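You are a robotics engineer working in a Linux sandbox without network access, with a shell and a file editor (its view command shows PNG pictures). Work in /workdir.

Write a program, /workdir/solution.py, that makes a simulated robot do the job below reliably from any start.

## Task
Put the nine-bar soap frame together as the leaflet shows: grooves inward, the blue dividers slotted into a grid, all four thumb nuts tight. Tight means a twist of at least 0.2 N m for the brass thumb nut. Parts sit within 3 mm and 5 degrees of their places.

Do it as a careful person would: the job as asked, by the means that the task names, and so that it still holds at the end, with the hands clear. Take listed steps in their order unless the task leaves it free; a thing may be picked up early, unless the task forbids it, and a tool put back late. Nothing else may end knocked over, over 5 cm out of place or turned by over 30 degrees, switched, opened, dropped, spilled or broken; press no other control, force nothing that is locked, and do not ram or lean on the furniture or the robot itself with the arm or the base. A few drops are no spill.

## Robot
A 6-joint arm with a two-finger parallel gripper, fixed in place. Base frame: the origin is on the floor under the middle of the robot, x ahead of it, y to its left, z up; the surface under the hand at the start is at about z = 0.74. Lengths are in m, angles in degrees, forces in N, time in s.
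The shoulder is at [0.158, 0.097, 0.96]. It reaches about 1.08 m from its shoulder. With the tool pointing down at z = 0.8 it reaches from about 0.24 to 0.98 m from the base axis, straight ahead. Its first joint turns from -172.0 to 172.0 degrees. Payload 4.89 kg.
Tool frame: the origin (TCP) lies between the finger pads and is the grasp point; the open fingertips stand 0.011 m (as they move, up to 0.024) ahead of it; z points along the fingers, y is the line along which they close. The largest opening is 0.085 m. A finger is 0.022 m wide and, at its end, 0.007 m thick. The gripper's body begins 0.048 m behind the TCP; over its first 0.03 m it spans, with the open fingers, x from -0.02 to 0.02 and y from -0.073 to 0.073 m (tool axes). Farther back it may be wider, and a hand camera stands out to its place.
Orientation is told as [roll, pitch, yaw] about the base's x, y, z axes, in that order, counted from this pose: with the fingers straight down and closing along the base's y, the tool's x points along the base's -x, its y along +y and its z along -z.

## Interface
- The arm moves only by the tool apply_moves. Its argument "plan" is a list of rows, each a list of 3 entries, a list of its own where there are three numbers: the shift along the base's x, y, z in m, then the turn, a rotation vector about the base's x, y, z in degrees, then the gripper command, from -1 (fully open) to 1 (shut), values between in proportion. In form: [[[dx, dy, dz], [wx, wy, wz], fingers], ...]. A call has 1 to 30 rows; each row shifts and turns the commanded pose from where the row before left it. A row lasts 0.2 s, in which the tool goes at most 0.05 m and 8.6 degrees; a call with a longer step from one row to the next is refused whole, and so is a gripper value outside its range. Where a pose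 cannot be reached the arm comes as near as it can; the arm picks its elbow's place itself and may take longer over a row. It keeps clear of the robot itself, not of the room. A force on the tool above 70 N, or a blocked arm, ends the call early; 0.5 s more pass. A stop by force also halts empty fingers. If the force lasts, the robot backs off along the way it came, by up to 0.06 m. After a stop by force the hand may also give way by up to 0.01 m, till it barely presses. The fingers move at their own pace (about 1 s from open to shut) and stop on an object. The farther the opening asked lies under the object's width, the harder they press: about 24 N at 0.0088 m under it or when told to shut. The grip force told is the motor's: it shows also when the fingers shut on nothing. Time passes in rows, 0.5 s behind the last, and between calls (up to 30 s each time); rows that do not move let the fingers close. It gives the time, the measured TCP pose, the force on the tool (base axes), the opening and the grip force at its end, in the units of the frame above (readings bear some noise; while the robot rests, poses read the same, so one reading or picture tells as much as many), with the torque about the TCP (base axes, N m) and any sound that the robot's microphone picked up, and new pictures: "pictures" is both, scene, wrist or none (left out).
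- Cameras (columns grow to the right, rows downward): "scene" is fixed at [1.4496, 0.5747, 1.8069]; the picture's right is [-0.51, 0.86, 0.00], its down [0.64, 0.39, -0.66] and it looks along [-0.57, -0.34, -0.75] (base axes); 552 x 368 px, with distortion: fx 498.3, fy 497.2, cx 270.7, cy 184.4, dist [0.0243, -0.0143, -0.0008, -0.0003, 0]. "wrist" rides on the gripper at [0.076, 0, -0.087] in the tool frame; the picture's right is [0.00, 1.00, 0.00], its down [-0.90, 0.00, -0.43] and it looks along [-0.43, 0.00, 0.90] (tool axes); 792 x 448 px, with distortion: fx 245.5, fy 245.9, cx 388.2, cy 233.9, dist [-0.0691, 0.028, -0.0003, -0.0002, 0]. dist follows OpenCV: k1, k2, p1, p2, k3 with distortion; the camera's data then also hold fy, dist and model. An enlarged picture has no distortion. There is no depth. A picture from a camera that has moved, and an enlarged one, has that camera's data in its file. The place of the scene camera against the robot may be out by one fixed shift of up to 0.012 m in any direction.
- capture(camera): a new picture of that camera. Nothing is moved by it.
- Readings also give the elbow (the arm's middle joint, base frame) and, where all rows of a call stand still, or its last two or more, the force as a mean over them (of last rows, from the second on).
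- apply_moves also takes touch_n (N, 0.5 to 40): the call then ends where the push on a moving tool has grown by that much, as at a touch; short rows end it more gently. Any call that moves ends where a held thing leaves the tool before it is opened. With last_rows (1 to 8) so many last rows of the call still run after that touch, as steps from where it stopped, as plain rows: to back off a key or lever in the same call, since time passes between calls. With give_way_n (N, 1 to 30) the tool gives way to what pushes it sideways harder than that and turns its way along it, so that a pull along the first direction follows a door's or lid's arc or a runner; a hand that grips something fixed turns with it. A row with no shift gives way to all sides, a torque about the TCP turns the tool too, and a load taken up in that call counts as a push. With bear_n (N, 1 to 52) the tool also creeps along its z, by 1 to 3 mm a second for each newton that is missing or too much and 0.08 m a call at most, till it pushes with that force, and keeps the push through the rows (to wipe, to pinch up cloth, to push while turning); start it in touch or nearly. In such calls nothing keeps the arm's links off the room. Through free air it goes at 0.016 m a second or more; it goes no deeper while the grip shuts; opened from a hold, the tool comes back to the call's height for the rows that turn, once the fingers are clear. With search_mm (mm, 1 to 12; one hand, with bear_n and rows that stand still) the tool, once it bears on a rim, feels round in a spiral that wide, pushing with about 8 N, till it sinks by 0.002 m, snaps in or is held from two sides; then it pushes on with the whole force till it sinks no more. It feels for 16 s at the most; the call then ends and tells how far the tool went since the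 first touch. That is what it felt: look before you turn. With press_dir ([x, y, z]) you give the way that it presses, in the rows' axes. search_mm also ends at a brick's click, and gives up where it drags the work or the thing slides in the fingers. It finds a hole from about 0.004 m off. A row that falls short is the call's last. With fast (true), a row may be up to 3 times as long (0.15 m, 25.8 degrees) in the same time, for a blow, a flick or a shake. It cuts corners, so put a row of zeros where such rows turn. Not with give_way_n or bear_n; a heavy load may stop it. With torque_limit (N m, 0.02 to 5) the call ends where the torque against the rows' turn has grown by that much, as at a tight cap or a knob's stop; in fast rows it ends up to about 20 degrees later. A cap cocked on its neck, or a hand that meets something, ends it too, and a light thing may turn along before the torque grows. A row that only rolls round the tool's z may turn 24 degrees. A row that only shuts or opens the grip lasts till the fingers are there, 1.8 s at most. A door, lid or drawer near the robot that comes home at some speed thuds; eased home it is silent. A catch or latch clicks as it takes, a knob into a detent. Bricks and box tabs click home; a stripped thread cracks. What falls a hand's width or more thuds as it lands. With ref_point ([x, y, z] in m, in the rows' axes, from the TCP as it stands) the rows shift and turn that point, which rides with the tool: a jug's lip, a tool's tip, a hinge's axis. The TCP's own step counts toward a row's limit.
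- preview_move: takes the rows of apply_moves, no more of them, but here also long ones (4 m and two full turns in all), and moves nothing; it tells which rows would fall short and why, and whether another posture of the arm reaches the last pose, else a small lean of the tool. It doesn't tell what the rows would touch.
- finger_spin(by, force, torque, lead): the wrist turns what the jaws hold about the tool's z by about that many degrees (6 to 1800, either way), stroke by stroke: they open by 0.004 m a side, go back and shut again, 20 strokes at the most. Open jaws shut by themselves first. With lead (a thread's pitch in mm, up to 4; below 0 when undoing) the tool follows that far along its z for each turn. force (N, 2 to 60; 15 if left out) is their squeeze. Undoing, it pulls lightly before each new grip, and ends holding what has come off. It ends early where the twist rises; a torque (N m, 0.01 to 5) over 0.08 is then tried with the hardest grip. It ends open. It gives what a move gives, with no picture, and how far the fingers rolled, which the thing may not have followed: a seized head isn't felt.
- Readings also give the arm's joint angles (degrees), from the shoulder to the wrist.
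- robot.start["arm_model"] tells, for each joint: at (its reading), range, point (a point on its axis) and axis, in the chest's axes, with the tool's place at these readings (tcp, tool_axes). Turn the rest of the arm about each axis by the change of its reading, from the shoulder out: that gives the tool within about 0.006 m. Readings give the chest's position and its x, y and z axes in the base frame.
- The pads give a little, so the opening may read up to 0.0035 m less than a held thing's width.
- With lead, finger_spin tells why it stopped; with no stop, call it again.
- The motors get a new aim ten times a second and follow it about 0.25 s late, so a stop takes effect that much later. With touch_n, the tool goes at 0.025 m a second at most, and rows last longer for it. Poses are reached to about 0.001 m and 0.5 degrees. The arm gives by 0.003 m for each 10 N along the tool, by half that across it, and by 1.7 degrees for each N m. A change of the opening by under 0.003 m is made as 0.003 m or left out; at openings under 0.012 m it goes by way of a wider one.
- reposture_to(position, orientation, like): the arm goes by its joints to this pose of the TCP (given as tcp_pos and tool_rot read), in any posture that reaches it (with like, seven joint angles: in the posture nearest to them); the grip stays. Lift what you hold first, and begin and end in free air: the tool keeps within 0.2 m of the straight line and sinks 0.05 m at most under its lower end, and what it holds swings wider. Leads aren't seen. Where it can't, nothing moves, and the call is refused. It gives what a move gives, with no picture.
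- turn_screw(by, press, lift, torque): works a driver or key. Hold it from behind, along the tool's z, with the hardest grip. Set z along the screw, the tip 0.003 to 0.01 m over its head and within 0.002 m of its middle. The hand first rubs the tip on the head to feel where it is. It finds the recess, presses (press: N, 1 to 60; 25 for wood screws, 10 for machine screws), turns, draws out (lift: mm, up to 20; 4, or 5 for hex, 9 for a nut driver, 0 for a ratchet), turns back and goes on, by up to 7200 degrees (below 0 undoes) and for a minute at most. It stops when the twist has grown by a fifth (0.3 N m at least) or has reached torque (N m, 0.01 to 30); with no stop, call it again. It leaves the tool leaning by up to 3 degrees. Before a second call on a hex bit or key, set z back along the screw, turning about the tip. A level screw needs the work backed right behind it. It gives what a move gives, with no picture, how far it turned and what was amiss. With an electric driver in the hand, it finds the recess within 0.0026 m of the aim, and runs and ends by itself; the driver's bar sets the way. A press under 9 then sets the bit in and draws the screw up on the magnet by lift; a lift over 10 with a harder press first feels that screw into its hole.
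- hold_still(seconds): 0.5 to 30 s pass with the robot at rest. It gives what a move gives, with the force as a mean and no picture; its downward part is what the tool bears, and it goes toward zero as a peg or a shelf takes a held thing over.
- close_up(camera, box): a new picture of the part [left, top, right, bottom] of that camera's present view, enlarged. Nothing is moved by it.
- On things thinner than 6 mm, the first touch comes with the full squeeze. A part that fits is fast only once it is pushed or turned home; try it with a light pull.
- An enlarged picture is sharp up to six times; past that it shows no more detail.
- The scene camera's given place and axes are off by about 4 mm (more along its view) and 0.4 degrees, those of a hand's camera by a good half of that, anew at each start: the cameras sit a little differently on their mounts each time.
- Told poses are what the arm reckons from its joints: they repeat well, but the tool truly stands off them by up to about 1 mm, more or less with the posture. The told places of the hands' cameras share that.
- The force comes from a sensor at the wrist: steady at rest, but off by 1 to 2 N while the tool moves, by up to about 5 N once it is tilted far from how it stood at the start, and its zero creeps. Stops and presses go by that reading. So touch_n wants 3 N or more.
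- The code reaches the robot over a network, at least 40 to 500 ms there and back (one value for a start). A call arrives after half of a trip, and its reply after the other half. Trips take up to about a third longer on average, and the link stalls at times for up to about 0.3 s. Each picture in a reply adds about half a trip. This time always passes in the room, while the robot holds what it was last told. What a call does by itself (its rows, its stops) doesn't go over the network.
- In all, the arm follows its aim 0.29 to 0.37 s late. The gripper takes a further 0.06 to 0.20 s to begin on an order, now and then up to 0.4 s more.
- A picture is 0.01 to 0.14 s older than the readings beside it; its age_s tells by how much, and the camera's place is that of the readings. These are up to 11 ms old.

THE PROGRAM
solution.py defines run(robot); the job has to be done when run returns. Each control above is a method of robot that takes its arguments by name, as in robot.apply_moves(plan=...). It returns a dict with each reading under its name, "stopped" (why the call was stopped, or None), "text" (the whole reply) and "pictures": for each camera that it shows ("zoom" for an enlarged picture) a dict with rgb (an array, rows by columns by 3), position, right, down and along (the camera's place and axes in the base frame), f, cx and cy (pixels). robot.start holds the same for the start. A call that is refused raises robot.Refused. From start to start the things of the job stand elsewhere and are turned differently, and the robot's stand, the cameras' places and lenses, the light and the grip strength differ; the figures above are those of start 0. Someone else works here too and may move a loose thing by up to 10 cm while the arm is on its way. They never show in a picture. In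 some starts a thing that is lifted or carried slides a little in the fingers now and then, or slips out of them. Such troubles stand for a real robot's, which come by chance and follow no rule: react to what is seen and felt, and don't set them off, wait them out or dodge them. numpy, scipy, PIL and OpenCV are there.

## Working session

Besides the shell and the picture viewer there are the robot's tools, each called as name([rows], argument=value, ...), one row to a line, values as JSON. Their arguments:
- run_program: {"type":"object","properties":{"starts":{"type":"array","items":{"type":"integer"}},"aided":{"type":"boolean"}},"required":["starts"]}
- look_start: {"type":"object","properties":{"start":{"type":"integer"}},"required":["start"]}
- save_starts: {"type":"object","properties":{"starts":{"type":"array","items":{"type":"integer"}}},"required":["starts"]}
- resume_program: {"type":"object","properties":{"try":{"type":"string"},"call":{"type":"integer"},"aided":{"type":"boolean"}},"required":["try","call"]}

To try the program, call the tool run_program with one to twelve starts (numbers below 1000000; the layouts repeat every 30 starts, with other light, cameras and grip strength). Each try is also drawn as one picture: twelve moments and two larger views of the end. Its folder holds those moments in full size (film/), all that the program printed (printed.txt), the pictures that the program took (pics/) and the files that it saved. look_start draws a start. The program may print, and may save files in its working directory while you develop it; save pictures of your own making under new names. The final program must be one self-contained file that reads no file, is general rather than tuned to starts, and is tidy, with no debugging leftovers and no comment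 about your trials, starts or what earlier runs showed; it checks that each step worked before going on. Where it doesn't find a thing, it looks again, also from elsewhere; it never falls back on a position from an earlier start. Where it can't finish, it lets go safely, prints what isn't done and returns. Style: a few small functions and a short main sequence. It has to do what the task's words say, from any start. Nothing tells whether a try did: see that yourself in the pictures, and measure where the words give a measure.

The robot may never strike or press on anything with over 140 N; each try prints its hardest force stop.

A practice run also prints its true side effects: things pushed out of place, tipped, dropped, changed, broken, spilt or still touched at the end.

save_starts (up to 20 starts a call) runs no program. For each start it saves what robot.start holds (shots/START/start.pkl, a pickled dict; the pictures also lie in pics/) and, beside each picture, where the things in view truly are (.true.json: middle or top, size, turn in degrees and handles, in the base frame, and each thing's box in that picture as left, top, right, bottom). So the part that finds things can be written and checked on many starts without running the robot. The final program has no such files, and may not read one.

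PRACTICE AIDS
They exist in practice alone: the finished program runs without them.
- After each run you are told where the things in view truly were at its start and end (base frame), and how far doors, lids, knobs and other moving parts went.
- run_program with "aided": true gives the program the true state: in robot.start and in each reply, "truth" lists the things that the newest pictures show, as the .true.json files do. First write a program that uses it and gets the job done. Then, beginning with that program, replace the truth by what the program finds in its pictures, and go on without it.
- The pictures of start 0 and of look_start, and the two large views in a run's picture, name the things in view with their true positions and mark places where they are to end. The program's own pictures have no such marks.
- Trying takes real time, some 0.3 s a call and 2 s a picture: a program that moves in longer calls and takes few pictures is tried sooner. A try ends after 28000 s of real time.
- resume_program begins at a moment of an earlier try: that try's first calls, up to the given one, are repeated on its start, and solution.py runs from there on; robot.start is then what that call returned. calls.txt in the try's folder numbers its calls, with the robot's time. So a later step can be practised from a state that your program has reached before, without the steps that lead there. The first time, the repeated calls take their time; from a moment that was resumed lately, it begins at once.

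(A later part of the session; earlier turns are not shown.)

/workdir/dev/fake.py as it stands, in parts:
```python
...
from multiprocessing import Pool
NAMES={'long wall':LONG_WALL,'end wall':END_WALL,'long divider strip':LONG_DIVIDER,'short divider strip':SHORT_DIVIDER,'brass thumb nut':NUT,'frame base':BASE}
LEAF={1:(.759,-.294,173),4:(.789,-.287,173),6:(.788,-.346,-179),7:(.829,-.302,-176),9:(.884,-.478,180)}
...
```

```bash
cd /workdir; F='settle|frame \[|check |TRUE held|\] grip|search|^\[[0-9]+\]     |soap|lifted|spin|on stud|outline|SOUND'; for s in 1 3; do echo "== $s"; grep -v -E "$F" runs/026_start$s/log.txt | sed -E 's/ +/ /g; s/brass thumb //; s/thumb //' | cut -c1-170 | awk '/INJECTED|injected/{n++} n>=1' | head -75; done
```

```text
== 1
[53] INJECTED nut [0.56 0.19 0.87] in base [-222.15 167.45 115.08]
[53] TROUBLE the arm was stopped on its way: injected
[65] stray nut [0.51 0.25 0.75] [0.74 0.86]
[71] stray nut [0.51 0.25 0.75] [0.76 1. ]
[71] found nut [510.58 246.52 748. ] [ 0. -180. 0.] 
[71] FORCED drag
[71] drag nut [0.51 0.25 0.75] [0.02 0. 0. ] (array([0.51, 0.25, 0.79]), (0.0, array([0., 0., 0.])))
[74] descend 5.7 of 15.0 stopped in row 8: [0.2, 0.2, 0.4] [-0.02, 0.0, 0.01] [-0.01 -0.2 5.7 0. 0. -0. ]
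[75] TRUE new nut [0.524, 0.248, 0.748] 79.0 tilt 180 [0.74, 0.756]
[75] dragged [0.5296, 0.2467, 0.7796] [-4.6, -1.0, 12.7] None
[76] TROUBLE forced drag
[83] SHORT [ 0.5 -0.5 4.1 -0.1 -0.4 0.23]
[89] stray nut [0.52 0.25 0.75] [0.82 0.91]
[95] stray nut [0.52 0.25 0.75] [0.75 1. ]
[95] found nut [523.91 247.4 748. ] [ 0. -180. 0.] 
[97] approach nut (0, 0, 45) room 9 cost 145 1.0 [523.6 247.3 740. ] yaw 180.00 [-0.27 -0.1 0. ] -0.0 w 26
[103] approach nut (0, 0, 45) room 9 cost 145 1.0 [523.4 247.3 740. ] yaw 180.00 [-0.22 0.05 -0. ] -0.0 w 26
[104] closed 0.0259 25.4 [-1.6, 0.3, 1.1] [0.06, -0.13, 0.07]
[105] set down nut 182 [561.67 211.26 759.4 ] [ 0. 90. 0.] [182, 262, 264, 188, 267, 268, 269, 274, 274, 279]
[108] descend 23.5 of 30.0 stopped in row 28: [-1.5, -0.1, 1.3] [0.05, -0.13, -0.06] [16.49 -0.34 16.75 -0. 0. 0. ]
[108] early -3.0
[109] TRUE new nut [0.563, 0.208, 0.753] -90.0 tilt 90 [0.739, 0.767]
[116] stray nut [0.56 0.21 0.75] [0.25 0.4 ]
[116] stray nut [0.56 0.21 0.75] [0. 0.]
[122] stray nut [0.56 0.21 0.76] [0.45 0.52]
[122] stray nut [0.56 0.21 0.76] [0. 0.]
[122] found nut [562.4 207.61 753. ] [ 0.4 90. -0.4] 
[125] approach nut (0, 0, 0) room 9 cost 1 1.0 [882.2 175.6 756. ] yaw 0.00 [ 0.51 0.22 -0. ] 0.0 w 26
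[130] approach nut (0, 0, 0) room 9 cost 1 1.0 [882.1 175.6 756. ] yaw 0.00 [-0.03 -0.06 -0. ] 0.0 w 26
[131] closed 0.0256 24.6 [0.0, 0.2, 1.0] [0.0, -0.01, 0.01]
[152] descend 10.9 of 12.5 stopped in row 12: [0.6, -0.1, -2.4] [0.01, 0.03, 0.0] [-0.48 0.31 10.9 -0.1 0. -0. ]
[153] TRUE new nut [0.655, -0.066, 0.82] -68.0 tilt 0 [0.812, 0.828]
[158] TRUE new nut [0.655, -0.066, 0.817] -118.0 tilt 0 [0.809, 0.825]
[161] TRUE new nut [0.655, -0.066, 0.814] -94.0 tilt 0 [0.806, 0.822]
[168] DONE nut
[168] OFFSET [ 0.97 -1.15 0. ]
[169] TRUE new nut [0.655, 0.189, 0.748] -50.0 tilt 0 [0.74, 0.756]
[170] approach nut (0, 0, 0) room 9 cost 2 0.0 [713.7 208.2 756. ] yaw -0.00 [0. 0. 0.] 0.0 w 26
[170] TROUBLE the nut is no longer where it was seen
[182] stray nut [0.65 0.19 0.75] [0.95 0.99]
[188] stray nut [0.65 0.19 0.75] [1. 1.]
[188] found nut [654.42 188.16 748. ] [-0. 0. 0.] 
[190] approach nut (0, 0, 0) room 9 cost 2 1.0 [654.2 188.3 756. ] yaw 0.00 [-0.18 0.18 -0. ] 0.0 w 26
[194] approach nut (0, 0, 0) room 9 cost 2 1.0 [654.1 188.3 756. ] yaw 0.00 [-0.11 -0. -0. ] 0.0 w 26
[195] closed 0.0256 24.4 [0.7, 0.0, 0.2] [0.0, 0.07, 0.03]
[199] STOP stopped in row 19: the held thing left the tool; the commanded pose is now the measured one [0.9444, 0.177, 0.8656] 0.0
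[199] TRUE new nut [0.909, 0.183, 0.748] -109.0 tilt 180 [0.74, 0.756]
[199] TROUBLE the arm was stopped on its way: stopped in row 19: the held thing left the tool; the commanded pose is now the measured one
[211] stray nut [0.91 0.18 0.75] [0.82 1. ]
[217] stray nut [0.91 0.18 0.75] [0.73 1. ]
[217] found nut [909.26 182.31 748. ] [ 0. -180. 0.] 
[219] approach nut (0, 0, -35) room 9 cost 145 0.61 [908.9 183. 740. ] yaw -180.00 [-0.32 0.65 -0. ] 0.0 w 26
[226] approach nut (0, 0, -35) room 9 cost 145 0.57 [908.8 182.6 740. ] yaw -180.00 [-0.14 -0.37 -0. ] 0.0 w 26
[227] closed 0.0256 24.4 [-0.6, 0.4, 0.9] [0.06, -0.09, 0.07]
[228] set down nut 150 [713.99 207.83 756.4 ] [-46.72 -80.93 -46.72] [150, 166, 234, 156, 178, 192, 195, 263, 184, 213]
[230] descend 21.5 of 30.0 stopped in row 26: [1.9, -1.4, -0.9] [0.13, 0.17, 0.06] [-17.45 0.42 12.56 -0.1 0. -0. ]
[230] early -1.4
[231] TRUE new nut [0.714, 0.208, 0.753] -150.0 tilt 90 [0.735, 0.771]
[238] stray nut [0.71 0.21 0.75] [0.35 0.35]
[238] stray nut [0.71 0.21 0.75] [0. 0.]
[244] stray nut [0.71 0.21 0.75] [0.44 0.43]
[244] stray nut [0.71 0.21 0.75] [0. 0.]
[244] found nut [714.08 207.34 755.17] [-77. -43.15 0. ] 
[246] approach nut (0, 0, -20) room 9 cost 16 1.0 [1058.1 59.6 756. ] yaw 0.00 [0.69 0.46 0. ] 0.0 w 26
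[251] approach nut (0, 0, -20) room 9 cost 16 1.0 [1058.2 59.6 756. ] yaw -0.00 [0.05 0.08 0. ] -0.0 w 26
[252] closed 0.0252 24.7 [-0.1, 0.0, 0.3] [0.06, -0.03, 0.01]
[272] descend 10.6 of 12.5 stopped in row 13: [0.0, 0.0, 0.4] [0.08, 0.0, -0.01] [3.55 0.63 9.99 0. 0. 0. ]
[273] TRUE new nut [0.917, -0.064, 0.82] -149.0 tilt 0 [0.812, 0.828]
[278] TRUE new nut [0.917, -0.064, 0.817] 162.0 tilt 0 [0.809, 0.825]
[281] TRUE new nut [0.917, -0.064, 0.814] -174.0 tilt 0 [0.806, 0.822]
[288] DONE nut
[291] approach long wall (-45, 44, 0) room 9 cost 55 1.0 [1130. 44.4 790. ] yaw 98.54 [-0.16 0.26 -0. ] 0.06 w 20
[295] approach long wall (-45, 44, 0) room 9 cost 55 1.0 [1130.1 44.3 790. ] yaw 98.56 [ 0.1 -0.16 -0. ] 0.02 w 20
[296] closed 0.0202 24.8 [-2.6, 0.1, 7.5] [0.11, -0.2, 0.03]
[298] set down long wall 1 [784.73 22.93 781. ] [ -0.04 -0. -164.61] [1, 1, 2, 41, 41, 42]
== 3
[54] INJECTED nut [ 0.61 -0.04 0.89] in base [-130.87 -87.99 137.79]
[54] TROUBLE the arm was stopped on its way: injected
[66] stray nut [0.58 0.01 0.75] [0.35 0.33]
[66] stray nut [0.58 0.01 0.75] [0. 0.]
[72] stray nut [0.58 0.01 0.75] [0.35 0.4 ]
[72] stray nut [0.58 0.01 0.75] [0. 0.]
[72] found nut [580.88 10.55 755.14] [-80.63 -35.88 0. ] 
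[72] FORCED drag
[72] drag nut [0.58 0.01 0.76] [-0.03 -0.05 0. ] (array([0.58, 0.01, 0.8 ]), (0.0, array([0., 0., 0.])))
[75] descend 9.0 of 15.0 stopped in row 12: [-0.8, -0.2, 1.1] [0.04, -0.1, 0.01] [ 0.37 0.1 9. -0. 0. 0. ]
[76] TRUE new nut [0.576, 0.001, 0.75] 46.0 tilt 38 [0.734, 0.767]
[76] SHORT [-1.18 0.8 25.1 -0.2 -0.3 -0. ]
[76] dragged [0.5522, -0.0405, 0.7636] [2.4, 4.8, 11.1] None
[77] TROUBLE forced drag
[84] SHORT [-1.2 -1.3 3.6 0.2 0.1 -0.45]
[90] stray nut [0.57 0. 0.75] [0.54 0.49]
[90] stray nut [0.57 0. 0.75] [0.46 0.79]
[96] stray nut [0.57 0. 0.75] [0.58 0.53]
[96] stray nut [0.57 0. 0.75] [0.54 1. ]
[96] found nut [575.14 1.79 750.05] [ 0. -41.92 -121.4 ] 
[99] approach nut (0, 0, 0) room 9 cost 1 1.0 [832.3 196. 756. ] yaw 0.00 [-0.04 -0.22 -0. ] 0.0 w 26
[103] approach nut (0, 0, 0) room 9 cost 1 1.0 [832.5 195.9 756. ] yaw 0.00 [ 0.18 -0.11 -0. ] 0.0 w 26
[104] closed 0.0256 25.8 [-0.2, -0.2, 0.7] [0.02, -0.04, 0.02]
[119] descend 11.6 of 12.5 stopped in row 14: [-0.5, -0.7, -2.7] [0.08, -0.07, 0.01] [ 0.12 0.5 11.6 -0.1 -0.1 -0. ]
[120] TRUE new nut [0.609, -0.041, 0.82] -68.0 tilt 0 [0.812, 0.828]
[126] TRUE new nut [0.609, -0.041, 0.817] -118.0 tilt 0 [0.809, 0.825]
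[131] TRUE new nut [0.609, -0.041, 0.814] -94.0 tilt 0 [0.806, 0.822]
[138] DONE nut
[138] OFFSET [ 2.5 -0.02 0. ]
[140] approach nut (0, 0, 0) room 9 cost 2 1.0 [966.4 51.7 756. ] yaw 0.00 [ 0.57 -0.15 0. ] 0.0 w 26
[145] approach nut (0, 0, 0) room 9 cost 2 1.0 [966.5 51.4 756. ] yaw 0.00 [ 0.08 -0.36 -0. ] 0.0 w 26
[146] closed 0.0256 25.7 [-0.8, 0.2, 1.0] [-0.03, -0.1, 0.02]
[162] descend 4.4 of 12.5 stopped in row 10: [0.2, 0.1, 1.3] [-0.04, 0.03, 0.02] [ 0.2 -0.19 4.4 -0. 0. -0. ]
[163] STOP stopped in row 20: it sank and bears again, or is held from two sides; the commanded pose is now the measured one [0.8702, -0.0405, 0.8377] 0.0252
[163] press [0.5 3.11 6.19 0. 0. 0.1 ] [-0.2, -0.6, 1.4] stopped in row 20: it sank and bears again, or is held from two sides; the commanded pose is now the measured one
[164] TRUE new nut [0.871, -0.041, 0.82] 162.0 tilt 0 [0.812, 0.828]
[169] TRUE new nut [0.871, -0.041, 0.817] 115.0 tilt 0 [0.809, 0.825]
[172] TRUE new nut [0.871, -0.041, 0.814] 136.0 tilt 0 [0.806, 0.822]
[179] DONE nut
[181] approach long wall (15, -36, 0) room 8 cost 41 1.0 [1102.6 23.8 790. ] yaw -92.32 [-0.25 -0.14 -0. ] -0.08 w 20
[187] approach long wall (15, -36, 0) room 8 cost 41 1.0 [1102.3 23.4 790. ] yaw -92.38 [-0.26 -0.46 -0. ] -0.06 w 20
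[188] closed 0.0199 25.9 [-0.3, 0.2, 5.3] [-0.03, -0.08, -0.02]
[191] TRUE new long wall [1.0, 0.039, 0.759] -120.0 tilt 90 [0.74, 0.777]
[191] TRUE new nut [0.936, -0.076, 0.748] 28.0 tilt 3 [0.739, 0.757]
[192] INJECTED long wall [0.92 0.09 0.9 ] in base [184.47 39.53 149.34]
[192] TROUBLE the arm was stopped on its way: injected
[198] moved nut [919.7 -64.4 756. ] yaw 0.00
[204] stray long wall 1.75 (array([1. , 0.04, 0.76]), array([-83.51, -44.5 , 48.74]))
[210] stray long wall 1.75 (array([1. , 0.04, 0.76]), array([-82.93, -44. , 48.99]))
[210] found long wall [998.93 39.34 759.35] [-82.93 -44. 48.99] 
[234] FORCED drag
[234] drag long wall [1. 0.04 0.76] [-0.03 -0.05 0. ] (array([1. , 0.04, 0.8 ]), (-150.0, array([20., -0., 0.])))
[237] descend 7.1 of 15.0 stopped in row 13: [-0.1, 0.0, 0.9] [0.02, -0.01, 0.05] [ 0.13 -2.05 6.81 -0. -0. 0. ]
[238] TRUE new long wall [0.971, -0.012, 0.759] -120.0 tilt 90 [0.74, 0.778]
[238] TRUE new nut [0.913, -0.113, 0.749] 28.0 tilt 11 [0.738, 0.76]
[238] dragged [0.9688, -0.0094, 0.7933] [2.8, 2.9, 9.8] None
[239] SHORT [-1.65 -1.51 7.01 0.1 0. -0. ]
[239] TROUBLE forced drag
[251] stray long wall 1.86 (array([ 0.97, -0.01, 0.76]), array([78.2 , 48.09, 43.69]))
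[257] stray long wall 1.87 (array([ 0.97, -0.01, 0.76]), array([-55.37, 90.22, -93.76]))
[257] found long wall [970.57 -10.73 759.58] [-55.37 90.22 -93.76] 
[283] approach long wall (0, 0, -30) room 9 cost 144 1.0 [991.6 -24.2 759.6] yaw -120.57 [-0.54 -0.72 -0. ] 0.06 w 50
[287] approach long wall (0, 0, -30) room 9 cost 144 0.8 [983.4 -38.7 759.6] yaw -120.71 [ -8.17 -14.52 -0. ] -0.13 w 50
[288] closed 0.05 26.1 [0.1, 0.5, 0.8] [-0.07, -0.04, -0.02]
[289] set down long wall 132 [739.28 48.21 901. ] [-119.36 -15.56 -119.23] [132, 137, 132, 133, 172, 177, 172, 173, 347, 385]
[289] high 0.9891000000000004
[292] descend 3.5 of 30.0 stopped in row 7: [-0.4, 0.4, -0.9] [-0.13, -0.13, 0.11] [-3.16 0.33 1.53 0.23 0.1 0.1 ]
[292] early 17.0
[293] TRUE new long wall [0.739, 0.048, 0.901] -75.0 tilt 90 [0.756, 1.046]
[294] high 1.0859
[297] approach long wall (0, 0, 36) room 350 cost 31 1 [767.9 38. 901. ] yaw -33.32 [0. 0. 0.] 0.0 w 20
[299] TRUE new long wall [0.92, 0.086, 0.778] 22.0 tilt 175 [0.74, 0.816]
[300] approach long wall (0, 0, 36) room 350 cost 31 1 [767.9 38. 901. ] yaw -33.32 [0. 0. 0.] 0.0 w 20
[301] closed 0.0 20.2 [1.5, 0.7, -1.5] [-0.05, -0.07, -0.01]
[304] TROUBLE the fingers did not get hold of the long wall
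```

```bash
cd /workdir; cat nutturn.py; F='settle|frame \[|check |TRUE held|\] grip|search|^\[[0-9]+\]     |soap|lifted|outline|SOUND|approach|stray'; for s in 7 18 25 16; do echo "== $s"; grep -v -E "$F" runs/026_start$s/log.txt | sed -E 's/ +/ /g; s/brass thumb //; s/thumb //' | cut -c1-150 | awk '/INJECTED|injected/{n++} /DONE nut/{d++} n>=1&&d<2' | head -40; done
```

```text
import sys,re,glob
for d in sorted(glob.glob(f'runs/{sys.argv[1]}_start*'),key=lambda d:int(d.split('start')[1])):
    N={}
    for l in open(d+'/log.txt'):
        m=re.search(r'TRUE new brass thumb nut \[(\S+), (\S+), (\S+)\] (\S+) tilt',l)
        if m and .81<float(m[3])<.825:
            k=next((k for k in N if abs(k[0]-float(m[1]))+abs(k[1]-float(m[2]))<.01),(float(m[1]),float(m[2]))); N.setdefault(k,[]).append((float(m[3]),float(m[4])))
    print(d.split('_')[1],[(k,v[0][1],[(z,round((y-v[0][1]+180)%360-180)) for z,y in v[1:] if z<.816]) for k,v in N.items()])
== 7
[73] INJECTED nut [0.59 0.18 0.87] in base [-200.92 160.29 109. ]
[73] TROUBLE the arm was stopped on its way: injected
[91] found nut [619.32 121.7 748. ] [0. 0. 0.] 
[99] closed 0.0257 25.2 [-0.5, 0.1, 0.0] [0.0, -0.07, 0.03]
[112] descend 10.7 of 12.5 stopped in row 13: [0.4, -0.2, -3.4] [0.03, 0.01, 0.01] [-0.38 0.03 10.7 0. 0. 0.1 ]
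[113] TRUE new nut [0.704, -0.056, 0.82] -70.0 tilt 0 [0.812, 0.828]
[116] on stud 1.0 [-0.17 0.17 5.43 -0.04 -0.12 0. ]
[119] TRUE new nut [0.704, -0.055, 0.817] -121.0 tilt 0 [0.809, 0.825]
[119] spin 1130.0 7 None [0.7042, -0.055, 0.8401] [0.7, 0.2, -171.9] 0.0387
[122] TRUE new nut [0.704, -0.055, 0.814] 9.0 tilt 0 [0.806, 0.822]
[122] spin 950.0 6 None [0.7034, -0.0553, 0.8359] [0.2, -0.5, -172.0] 0.0391
[125] spin 129.0 3 the twist at the wrist rose to the torque asked for [0.7035, -0.0552, 0.8355] [0.0, 0.0, -26.1] 0.0387
[126] spin 150.0 3 None [0.7039, -0.0556, 0.8356] [0.0, 0.0, -56.1] 0.0384
[132] DONE nut
[132] OFFSET [-2.5 -1.66 0. ]
[141] closed 0.0251 24.7 [-0.1, 0.1, -0.6] [-0.02, 0.01, 0.01]
[155] descend 4.4 of 12.5 stopped in row 10: [0.0, 0.0, -0.3] [0.0, -0.03, 0.02] [ 0.07 -0.13 4.4 0. 0. -0. ]
[156] STOP stopped in row 20: it sank and bears again, or is held from two sides; the commanded pose is now the measured one [0.9606, -0.0082, 0.8378]
[156] press [0.96 1.78 6.3 0.4 0.3 0.1 ] [-0.1, 0.0, 1.1] stopped in row 20: it sank and bears again, or is held from two sides; the commanded pose is
[157] TRUE new nut [0.96, -0.009, 0.82] -37.0 tilt 0 [0.812, 0.828]
[160] on stud 1.0 [-0.05 -0.23 4.44 0.1 -0.4 0. ]
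[163] TRUE new nut [0.96, -0.009, 0.817] -88.0 tilt 0 [0.809, 0.825]
[163] spin 1130.0 7 None [0.9606, -0.009, 0.8365] [-0.2, 0.8, -163.8] 0.0384
[166] TRUE new nut [0.96, -0.009, 0.814] -64.0 tilt 0 [0.806, 0.822]
[166] spin 1047.0 8 the twist at the wrist rose to the torque asked for [0.9601, -0.0086, 0.8347] [0.5, 0.4, -51.9] 0.0397
[167] spin 150.0 3 None [0.9601, -0.0087, 0.8349] [0.5, 0.9, -81.7] 0.0384
== 18
[81] INJECTED nut [0.54 0.51 0.89] in base [-130.58 89.03 138.02]
[81] TROUBLE the arm was stopped on its way: injected
[87] moved short divider [679. 649.9 812. ] yaw 89.22
[99] found long divider [613.85 651.56 782.08] [-0.03 0.04 89.33] 
[105] found short divider [679.22 650.38 781.54] [-0.08 0.13 89.3 ] 
[111] found nut [522.88 486.14 752.29] [40.41 -3.48 0. ] 
[118] closed 0.0257 34.4 [1.3, -0.2, 0.1] [0.04, 0.18, 0.04]
[120] set down nut 9 [131.42 607.47 748. ] [ 0. 0. 150.] [9, 10, 10, 11, 11, 12, 12, 14, 14, 15]
[123] descend 20.1 of 30.0 stopped in row 23: [0.7, -0.6, 0.0] [0.05, 0.04, 0.05] [-10.05 0.04 17.41 0. -0. -0. ]
[123] early -0.1
[124] TRUE new nut [0.133, 0.607, 0.748] 168.0 tilt 0 [0.74, 0.756]
[131] closed 0.0251 34.7 [-0.1, 0.3, 0.7] [-0.04, -0.02, 0.0]
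[144] descend 10.8 of 12.5 None [-0.2, -0.3, 3.1] [0.06, 0.01, 0.02] [-0.01 -0.12 10.8 -0.1 -0. -0. ]
[145] TRUE new nut [0.541, 0.506, 0.82] 133.0 tilt 0 [0.812, 0.828]
[148] on stud 1.0 [ 0.84 0.19 7.35 0.48 0.11 -0. ]
[151] TRUE new nut [0.541, 0.506, 0.817] 82.0 tilt 0 [0.809, 0.825]
[151] spin 1130.0 7 None [0.5412, 0.5065, 0.8365] [0.1, 1.0, -119.8] 0.0389
[155] TRUE new nut [0.541, 0.506, 0.814] 101.0 tilt 0 [0.806, 0.822]
[155] spin 1049.0 8 the twist at the wrist rose to the torque asked for [0.541, 0.5063, 0.8341] [0.4, -0.1, -7.0] 0.0397
[156] spin 0.0 2 the twist at the wrist rose to the torque asked for [0.5409, 0.5064, 0.8341] [0.2, -0.1, -9.4] 0.0383
[162] DONE nut
[162] OFFSET [ 2.98 -0.37 0. ]
[168] closed 0.0251 35.1 [0.1, 0.9, 0.4] [-0.11, 0.01, 0.03]
[182] descend 5.6 of 12.5 stopped in row 9: [0.4, 0.4, 1.0] [-0.02, 0.02, 0.0] [-0.09 0.1 5.6 0. -0. -0. ]
[183] STOP stopped in row 20: it sank and bears again, or is held from two sides; the commanded pose is now the measured one [0.281, 0.5316, 0.838] 0.
[183] press [ 3.66 0.58 6.1 -0.1 0.1 0. ] [0.9, 0.5, 0.7] stopped in row 20: it sank and bears again, or is held from two sides; the commanded pose is
[184] TRUE new nut [0.28, 0.531, 0.82] -110.0 tilt 0 [0.812, 0.828]
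[187] on stud 1.0 [ 0.77 0.41 7.13 0.28 0.22 -0. ]
[189] TRUE new nut [0.28, 0.531, 0.817] 22.0 tilt 0 [0.809, 0.825]
[189] spin 950.0 6 None [0.2803, 0.5318, 0.838] [0.7, -0.3, -100.4] 0.0389
[192] TRUE new nut [0.28, 0.531, 0.814] -27.0 tilt 0 [0.806, 0.822]
[192] spin 1130.0 7 None [0.2805, 0.5318, 0.8353] [-0.4, -0.4, -100.9] 0.0383
[196] spin 162.0 5 the twist at the wrist rose to the torque asked for [0.2802, 0.5315, 0.8357] [0.2, 0.3, 45.5] 0.0389
[197] spin 20.0 2 the twist at the wrist rose to the torque asked for [0.2798, 0.5315, 0.8355] [0.0, 0.3, 19.4] 0.0383
== 25
[57] INJECTED nut [ 0.64 -0.07 0.89] in base [-131.29 -88.12 138.01]
[57] TROUBLE the arm was stopped on its way: injected
[75] found nut [ 622.49 -199.18 748. ] [ -0. -180. 0.] 
[84] closed 0.0259 32.7 [0.3, 0.3, 0.3] [-0.05, 0.05, -0.05]
[85] set down nut 152 [766.75 206.31 756.4 ] [ 46.72 80.93 -46.72] [163, 152, 156, 247, 266, 200, 189, 268, 192, 306]
[88] descend 21.6 of 30.0 stopped in row 26: [1.3, 0.3, 1.2] [-0.06, 0.12, -0.09] [15.25 -0.31 15.3 -0.07 -0.1 -0.07]
[88] early -1.2
[89] TRUE new nut [0.766, 0.207, 0.753] -151.0 tilt 90 [0.738, 0.768]
[102] found nut [766.36 207.66 755.54] [78.43 43.3 0. ] 
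[108] closed 0.0255 33.2 [-0.9, -0.9, 0.5] [0.13, -0.11, 0.01]
[120] descend 10.7 of 12.5 None [-0.8, -0.3, 3.3] [0.08, -0.05, 0.02] [ 0.12 0.02 10.7 -0.1 -0. 0. ]
[121] TRUE new nut [0.64, -0.074, 0.82] 101.0 tilt 0 [0.812, 0.828]
[124] on stud 1.0 [ 0.26 -0.23 5.9 -0.07 -0.15 0. ]
[128] TRUE new nut [0.64, -0.074, 0.817] -130.0 tilt 0 [0.809, 0.825]
[128] spin 950.0 6 None [0.6398, -0.0732, 0.8383] [0.6, -0.1, -175.5] 0.0385
[131] spin 950.0 6 None [0.6401, -0.0731, 0.8344] [0.5, -0.2, -174.7] 0.0389
[134] TRUE new nut [0.64, -0.073, 0.814] 72.0 tilt 0 [0.806, 0.822]
[134] spin 275.0 4 the twist at the wrist rose to the torque asked for [0.6399, -0.0732, 0.8351] [0.2, -0.1, -7.6] 0.0385
[135] spin 150.0 2 None [0.6402, -0.0731, 0.8347] [0.1, 0.2, -157.2] 0.0385
[141] DONE nut
[141] OFFSET [ 1.98 -2.26 0. ]
[148] closed 0.0259 32.6 [-0.5, -0.7, 0.6] [0.09, -0.05, -0.01]
[162] descend 4.4 of 12.5 stopped in row 10: [-0.3, -1.1, 1.0] [0.16, -0.07, -0.02] [ 0.12 -0.07 4.4 0. -0. -0. ]
[163] STOP stopped in row 20: it sank and bears again, or is held from two sides; the commanded pose is now the measured one [0.9018, -0.0668, 0.837] 
[163] press [0.46 3.37 6.8 0.2 0.3 0.1 ] [0.8, -0.9, 2.7] stopped in row 20: it sank and bears again, or is held from two sides; the commanded pose is
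[164] TRUE new nut [0.902, -0.067, 0.82] -98.0 tilt 0 [0.812, 0.828]
[167] on stud 1.0 [ 0.34 -0.21 6.12 -0.13 -0.37 0. ]
[171] TRUE new nut [0.902, -0.067, 0.817] 30.0 tilt 0 [0.809, 0.825]
[171] spin 950.0 6 None [0.9021, -0.0667, 0.8378] [0.5, -0.1, -168.4] 0.0385
[175] TRUE new nut [0.902, -0.067, 0.814] -20.0 tilt 0 [0.806, 0.822]
[175] spin 1130.0 7 None [0.9019, -0.0672, 0.8337] [-0.5, 0.1, -168.5] 0.0389
[179] spin 696.0 9 None [0.9022, -0.0674, 0.833] [0.0, -0.3, -56.7] 0.0385
[181] spin 611.0 7 None [0.9025, -0.0671, 0.8345] [0.0, 0.4, -178.9] 0.0385
[184] spin 0.0 2 the twist at the wrist rose to the torque asked for [0.9022, -0.0669, 0.8359] [0.1, 0.1, 56.3] 0.0385
[185] spin 150.0 2 None [0.9021, -0.0673, 0.8356] [-0.1, 0.1, -93.8] 0.0385
== 16
[58] INJECTED nut [ 0.46 -0.59 0.89] in base [-130.42 -88.18 137.57]
[58] TROUBLE the arm was stopped on its way: injected
[76] found nut [ 461.52 -593.57 814.78] [ 0.01 0. 41.74] SEATED
[82] on stud 1.0 [-0.5 -0.41 6. -0.58 0.22 0. ]
[85] TRUE new nut [0.463, -0.594, 0.817] -119.0 tilt 0 [0.809, 0.825]
[85] spin 1130.0 7 None [0.4626, -0.5937, 0.8375] [0.5, 0.2, 138.2] 0.0395
[90] TRUE new nut [0.462, -0.594, 0.814] -97.0 tilt 0 [0.806, 0.822]
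[90] spin 1049.0 8 the twist at the wrist rose to the torque asked for [0.4624, -0.5932, 0.8351] [-0.3, 0.2, -114.9] 0.0388
[91] spin 150.0 3 None [0.4617, -0.5939, 0.8351] [-0.2, 0.4, -144.6] 0.0385
[93] DONE nut
[93] OFFSET [ 2.17 -1.24 0. ]
[99] closed 0.0255 22.3 [0.0, 0.2, 0.1] [-0.03, 0.02, 0.01]
[114] descend 4.9 of 12.5 stopped in row 10: [-0.1, 0.4, 0.7] [-0.09, -0.03, 0.0] [-0.05 0.31 4.9 -0. 0. -0. ]
[115] STOP stopped in row 20: it sank and bears again, or is held from two sides; the commanded pose is now the measured one [0.6582, -0.4176, 0.8369]
[115] press [-0.75 -2.95 6.8 0.2 -0.1 -0.1 ] [0.1, -0.7, 1.1] stopped in row 20: it sank and bears again, or is held from two sides; the commanded pos
[116] TRUE new nut [0.657, -0.418, 0.82] 135.0 tilt 0 [0.812, 0.828]
[119] on stud 1.0 [-0.34 -0.65 3.5 -0.18 -0.39 0. ]
[121] TRUE new nut [0.657, -0.418, 0.817] 85.0 tilt 0 [0.809, 0.825]
[121] spin 1130.0 7 None [0.6571, -0.4176, 0.8381] [0.3, -0.9, 159.5] 0.0385
[124] TRUE new nut [0.657, -0.418, 0.814] 112.0 tilt 0 [0.806, 0.822]
[124] spin 1105.0 8 None [0.6577, -0.4174, 0.8344] [-0.5, 0.7, -140.8] 0.0395
[126] spin 20.0 2 the twist at the wrist rose to the torque asked for [0.6578, -0.4178, 0.8362] [-0.1, -0.1, 3.7] 0.0388
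[127] spin 150.0 2 None [0.6568, -0.4179, 0.8361] [0.1, -0.2, -146.5] 0.0388
```

```bash
cd /workdir; grep -E "search|moved|found|stray|calibrated|leaflet" runs/026_start18/log.txt | sed -E 's/ +/ /g' | cut -c1-330 | head -40; echo; grep -c search runs/026_start*/log.txt; grep -E "moved" runs/026_start*/log.txt runs/025_start*/log.txt | cut -c1-120
```

```text
[3] TRUE new leaflet [0.365, 0.959, 0.873] 2.0 tilt 0 [0.74, 1.005]
[14] calibrated 0.78 [419.8 607. 756. ] yaw 175.08 [-0.66 0.64 -4.18 0.09 -0.05 -0.6 ]
[14] leaflet [(0.82, '[369.6 964.3 740. ] yaw 3.08'), (0.33, '[526.1 379.9 740. ] yaw 170.08')]
[14] search long wall [(1.66, '[208.7 582.5 790. ] yaw -95.70'), (1.62, '[131.4 607.5 790. ] yaw -93.94'), (0.59, '[573.4 129.1 790. ] yaw -179.55')]
[14] search end wall [(1.75, '[474.1 779.5 790. ] yaw 0.89'), (1.73, '[265.8 763. 790. ] yaw -177.46'), (0.76, '[-54.5 833.2 790. ] yaw 130.05')]
[14] search long divider [(1.3, '[647.1 653.1 812. ] yaw 89.11'), (1.21, '[613. 653.5 812. ] yaw 89.17'), (0.82, '[679.2 680.4 812. ] yaw 88.93')]
[14] search thumb nut [(1.76, '[561. 436.1 756. ] yaw -0.00'), (1.72, '[509. 443. 756.] yaw 0.00'), (1.64, '[401.3 440.3 756. ] yaw -0.00'), (1.58, '[ 75.5 669.9 756. ] yaw -0.00'), (1.28, '[ 96.9 472.5 756. ] yaw -0.00')]
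[20] search long divider [(1.31, '[615. 656. 812.] yaw 89.48'), (1.05, '[649.2 655.5 812. ] yaw 89.51'), (0.64, '[ 7.1 319.8 812. ] yaw 74.67')]
[26] search long divider [(1.16, '[613.1 650.5 812. ] yaw 89.20'), (1.1, '[646.9 649.9 812. ] yaw 89.02'), (0.71, '[712.4 622.2 812. ] yaw 89.31')]
[32] search long divider [(1.34, '[646.4 652.9 812. ] yaw 89.35'), (1.22, '[611.9 653.5 812. ] yaw 89.73'), (0.56, '[616.9 34.4 812. ] yaw 179.25')]
[38] search long divider [(1.33, '[615.2 654.1 812. ] yaw 89.68'), (0.83, '[681.2 625.9 812. ] yaw 89.94')]
[44] search short divider [(1.61, '[679.6 650.5 812. ] yaw 89.36'), (1.61, '[713.4 650.1 812. ] yaw 89.34'), (1.13, '[614. 624.4 812. ] yaw 89.28')]
[87] moved short divider [679. 649.9 812. ] yaw 89.22
[93] stray long divider 1.5 (array([0.61, 0.65, 0.78]), array([ 0.58, -0.58, 89.39]))
[99] stray long divider 1.85 (array([0.61, 0.65, 0.78]), array([-0.03, 0.04, 89.33]))
[99] found long divider [613.85 651.56 782.08] [-0.03 0.04 89.33] 
[99] stray short divider 1.38 (array([0.68, 0.65, 0.78]), array([-2.81, 2.86, 88.25]))
[105] stray short divider 1.9 (array([0.68, 0.65, 0.78]), array([-0.08, 0.13, 89.3 ]))
[105] found short divider [679.22 650.38 781.54] [-0.08 0.13 89.3 ] 
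[105] stray nut [0.52 0.49 0.75] [0.59 0.53]
[105] stray nut [0.52 0.49 0.75] [0.66 0.7 ]
[111] stray nut [0.52 0.49 0.75] [0.54 0.56]
[111] stray nut [0.52 0.49 0.75] [1. 0.56]
[111] found thumb nut [522.88 486.14 752.29] [40.41 -3.48 0. ] 
[226] stray long wall 1.69 (array([0.37, 0.67, 0.8 ]), array([ 4.83, -9.92, 114.42]))
[232] stray long wall 1.72 (array([0.37, 0.67, 0.8 ]), array([ 5.28, -9.35, 114.48]))
[232] found long wall [373.59 667.05 802.86] [ 5.28 -9.35 114.48] 
[249] stray long wall 1.66 (array([0.42, 0.7 , 0.79]), array([ 53.27, 85.94, 104.46]))
[255] stray long wall 1.81 (array([0.42, 0.7 , 0.79]), array([-42.76, -99.49, 85.8 ]))
[255] found long wall [419.03 695.14 789.36] [-42.76 -99.49 85.8 ] 

runs/026_start0/log.txt:5
runs/026_start1/log.txt:5
runs/026_start10/log.txt:5
runs/026_start11/log.txt:5
runs/026_start16/log.txt:5
runs/026_start17/log.txt:5
runs/026_start18/log.txt:9
runs/026_start2/log.txt:5
runs/026_start25/log.txt:5
runs/026_start3/log.txt:5
runs/026_start4/log.txt:5
runs/026_start7/log.txt:5
runs/026_start18/log.txt:[87] moved short divider [679.  649.9 812. ] yaw 89.22
runs/026_start3/log.txt:[198] moved thumb nut [919.7 -64.4 756. ] yaw 0.00
runs/025_start3/log.txt:[29] moved thumb nut [923.1 -64.4 756. ] yaw 0.00
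runs/025_start3/log.txt:[29] moved thumb nut [965.5  52.  756. ] yaw -0.00
```

```bash
cd /workdir; python3 - <<'E'
import re,glob,collections
S=collections.defaultdict(list)
for f in sorted(glob.glob('runs/02[3-6]_start*/log.txt')):
    seen=set()
    for l in open(f):
        m=re.match(r'\[(\d+)\] search (.*?) \[(.*)',l)
        if m and m[2] not in seen:
            seen.add(m[2]); sc=[float(x) for x in re.findall(r'\((\d\.\d+),',l)]
            S[m[2]].append((f.split('/')[1],sc))
for k,v in S.items():
    n=4 if 'nut' in k else 2
    print(k,len(v),'lowest true',sorted((sc[n-1],r) for r,sc in v if len(sc)>=n)[:6],'\n   highest false',sorted(((sc[n],r) for r,sc in v if len(sc)>n),reverse=True)[:6])
E
```

```text
long wall 48 lowest true [(1.25, '023_start0'), (1.26, '026_start0'), (1.27, '025_start0'), (1.28, '024_start0'), (1.36, '023_start7'), (1.41, '026_start7')] 
   highest false [(0.72, '023_start10'), (0.71, '026_start10'), (0.7, '026_start17'), (0.7, '024_start19'), (0.67, '025_start17'), (0.66, '026_start16')]
end wall 48 lowest true [(1.57, '024_start0'), (1.59, '023_start12'), (1.6, '024_start19'), (1.62, '025_start0'), (1.63, '024_start12'), (1.64, '026_start0')] 
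   highest false [(1.05, '026_start10'), (1.04, '023_start10'), (0.99, '024_start19'), (0.97, '026_start17'), (0.97, '024_start16'), (0.96, '026_start16')]
long divider 48 lowest true [(1.21, '026_start18'), (1.26, '024_start18'), (1.38, '023_start18'), (1.49, '024_start6'), (1.52, '025_start17'), (1.54, '024_start1')] 
   highest false [(1.32, '025_start4'), (1.17, '025_start11'), (1.14, '026_start1'), (1.06, '026_start4'), (1.06, '024_start2'), (1.02, '025_start12')]
short divider 48 lowest true [(0.87, '023_start0'), (0.93, '024_start1'), (0.94, '023_start7'), (0.95, '024_start9'), (0.98, '025_start17'), (1.02, '023_start1')] 
   highest false [(1.41, '025_start2'), (1.4, '024_start6'), (1.4, '023_start2'), (1.39, '024_start2'), (1.38, '024_start27'), (1.38, '023_start27')]
thumb nut 48 lowest true [(1.28, '023_start7'), (1.41, '026_start7'), (1.52, '025_start17'), (1.55, '026_start0'), (1.57, '023_start10'), (1.58, '026_start18')] 
   highest false [(1.37, '026_start1'), (1.37, '025_start1'), (1.36, '026_start2'), (1.36, '024_start1'), (1.35, '024_start2'), (1.34, '025_start2')]
```

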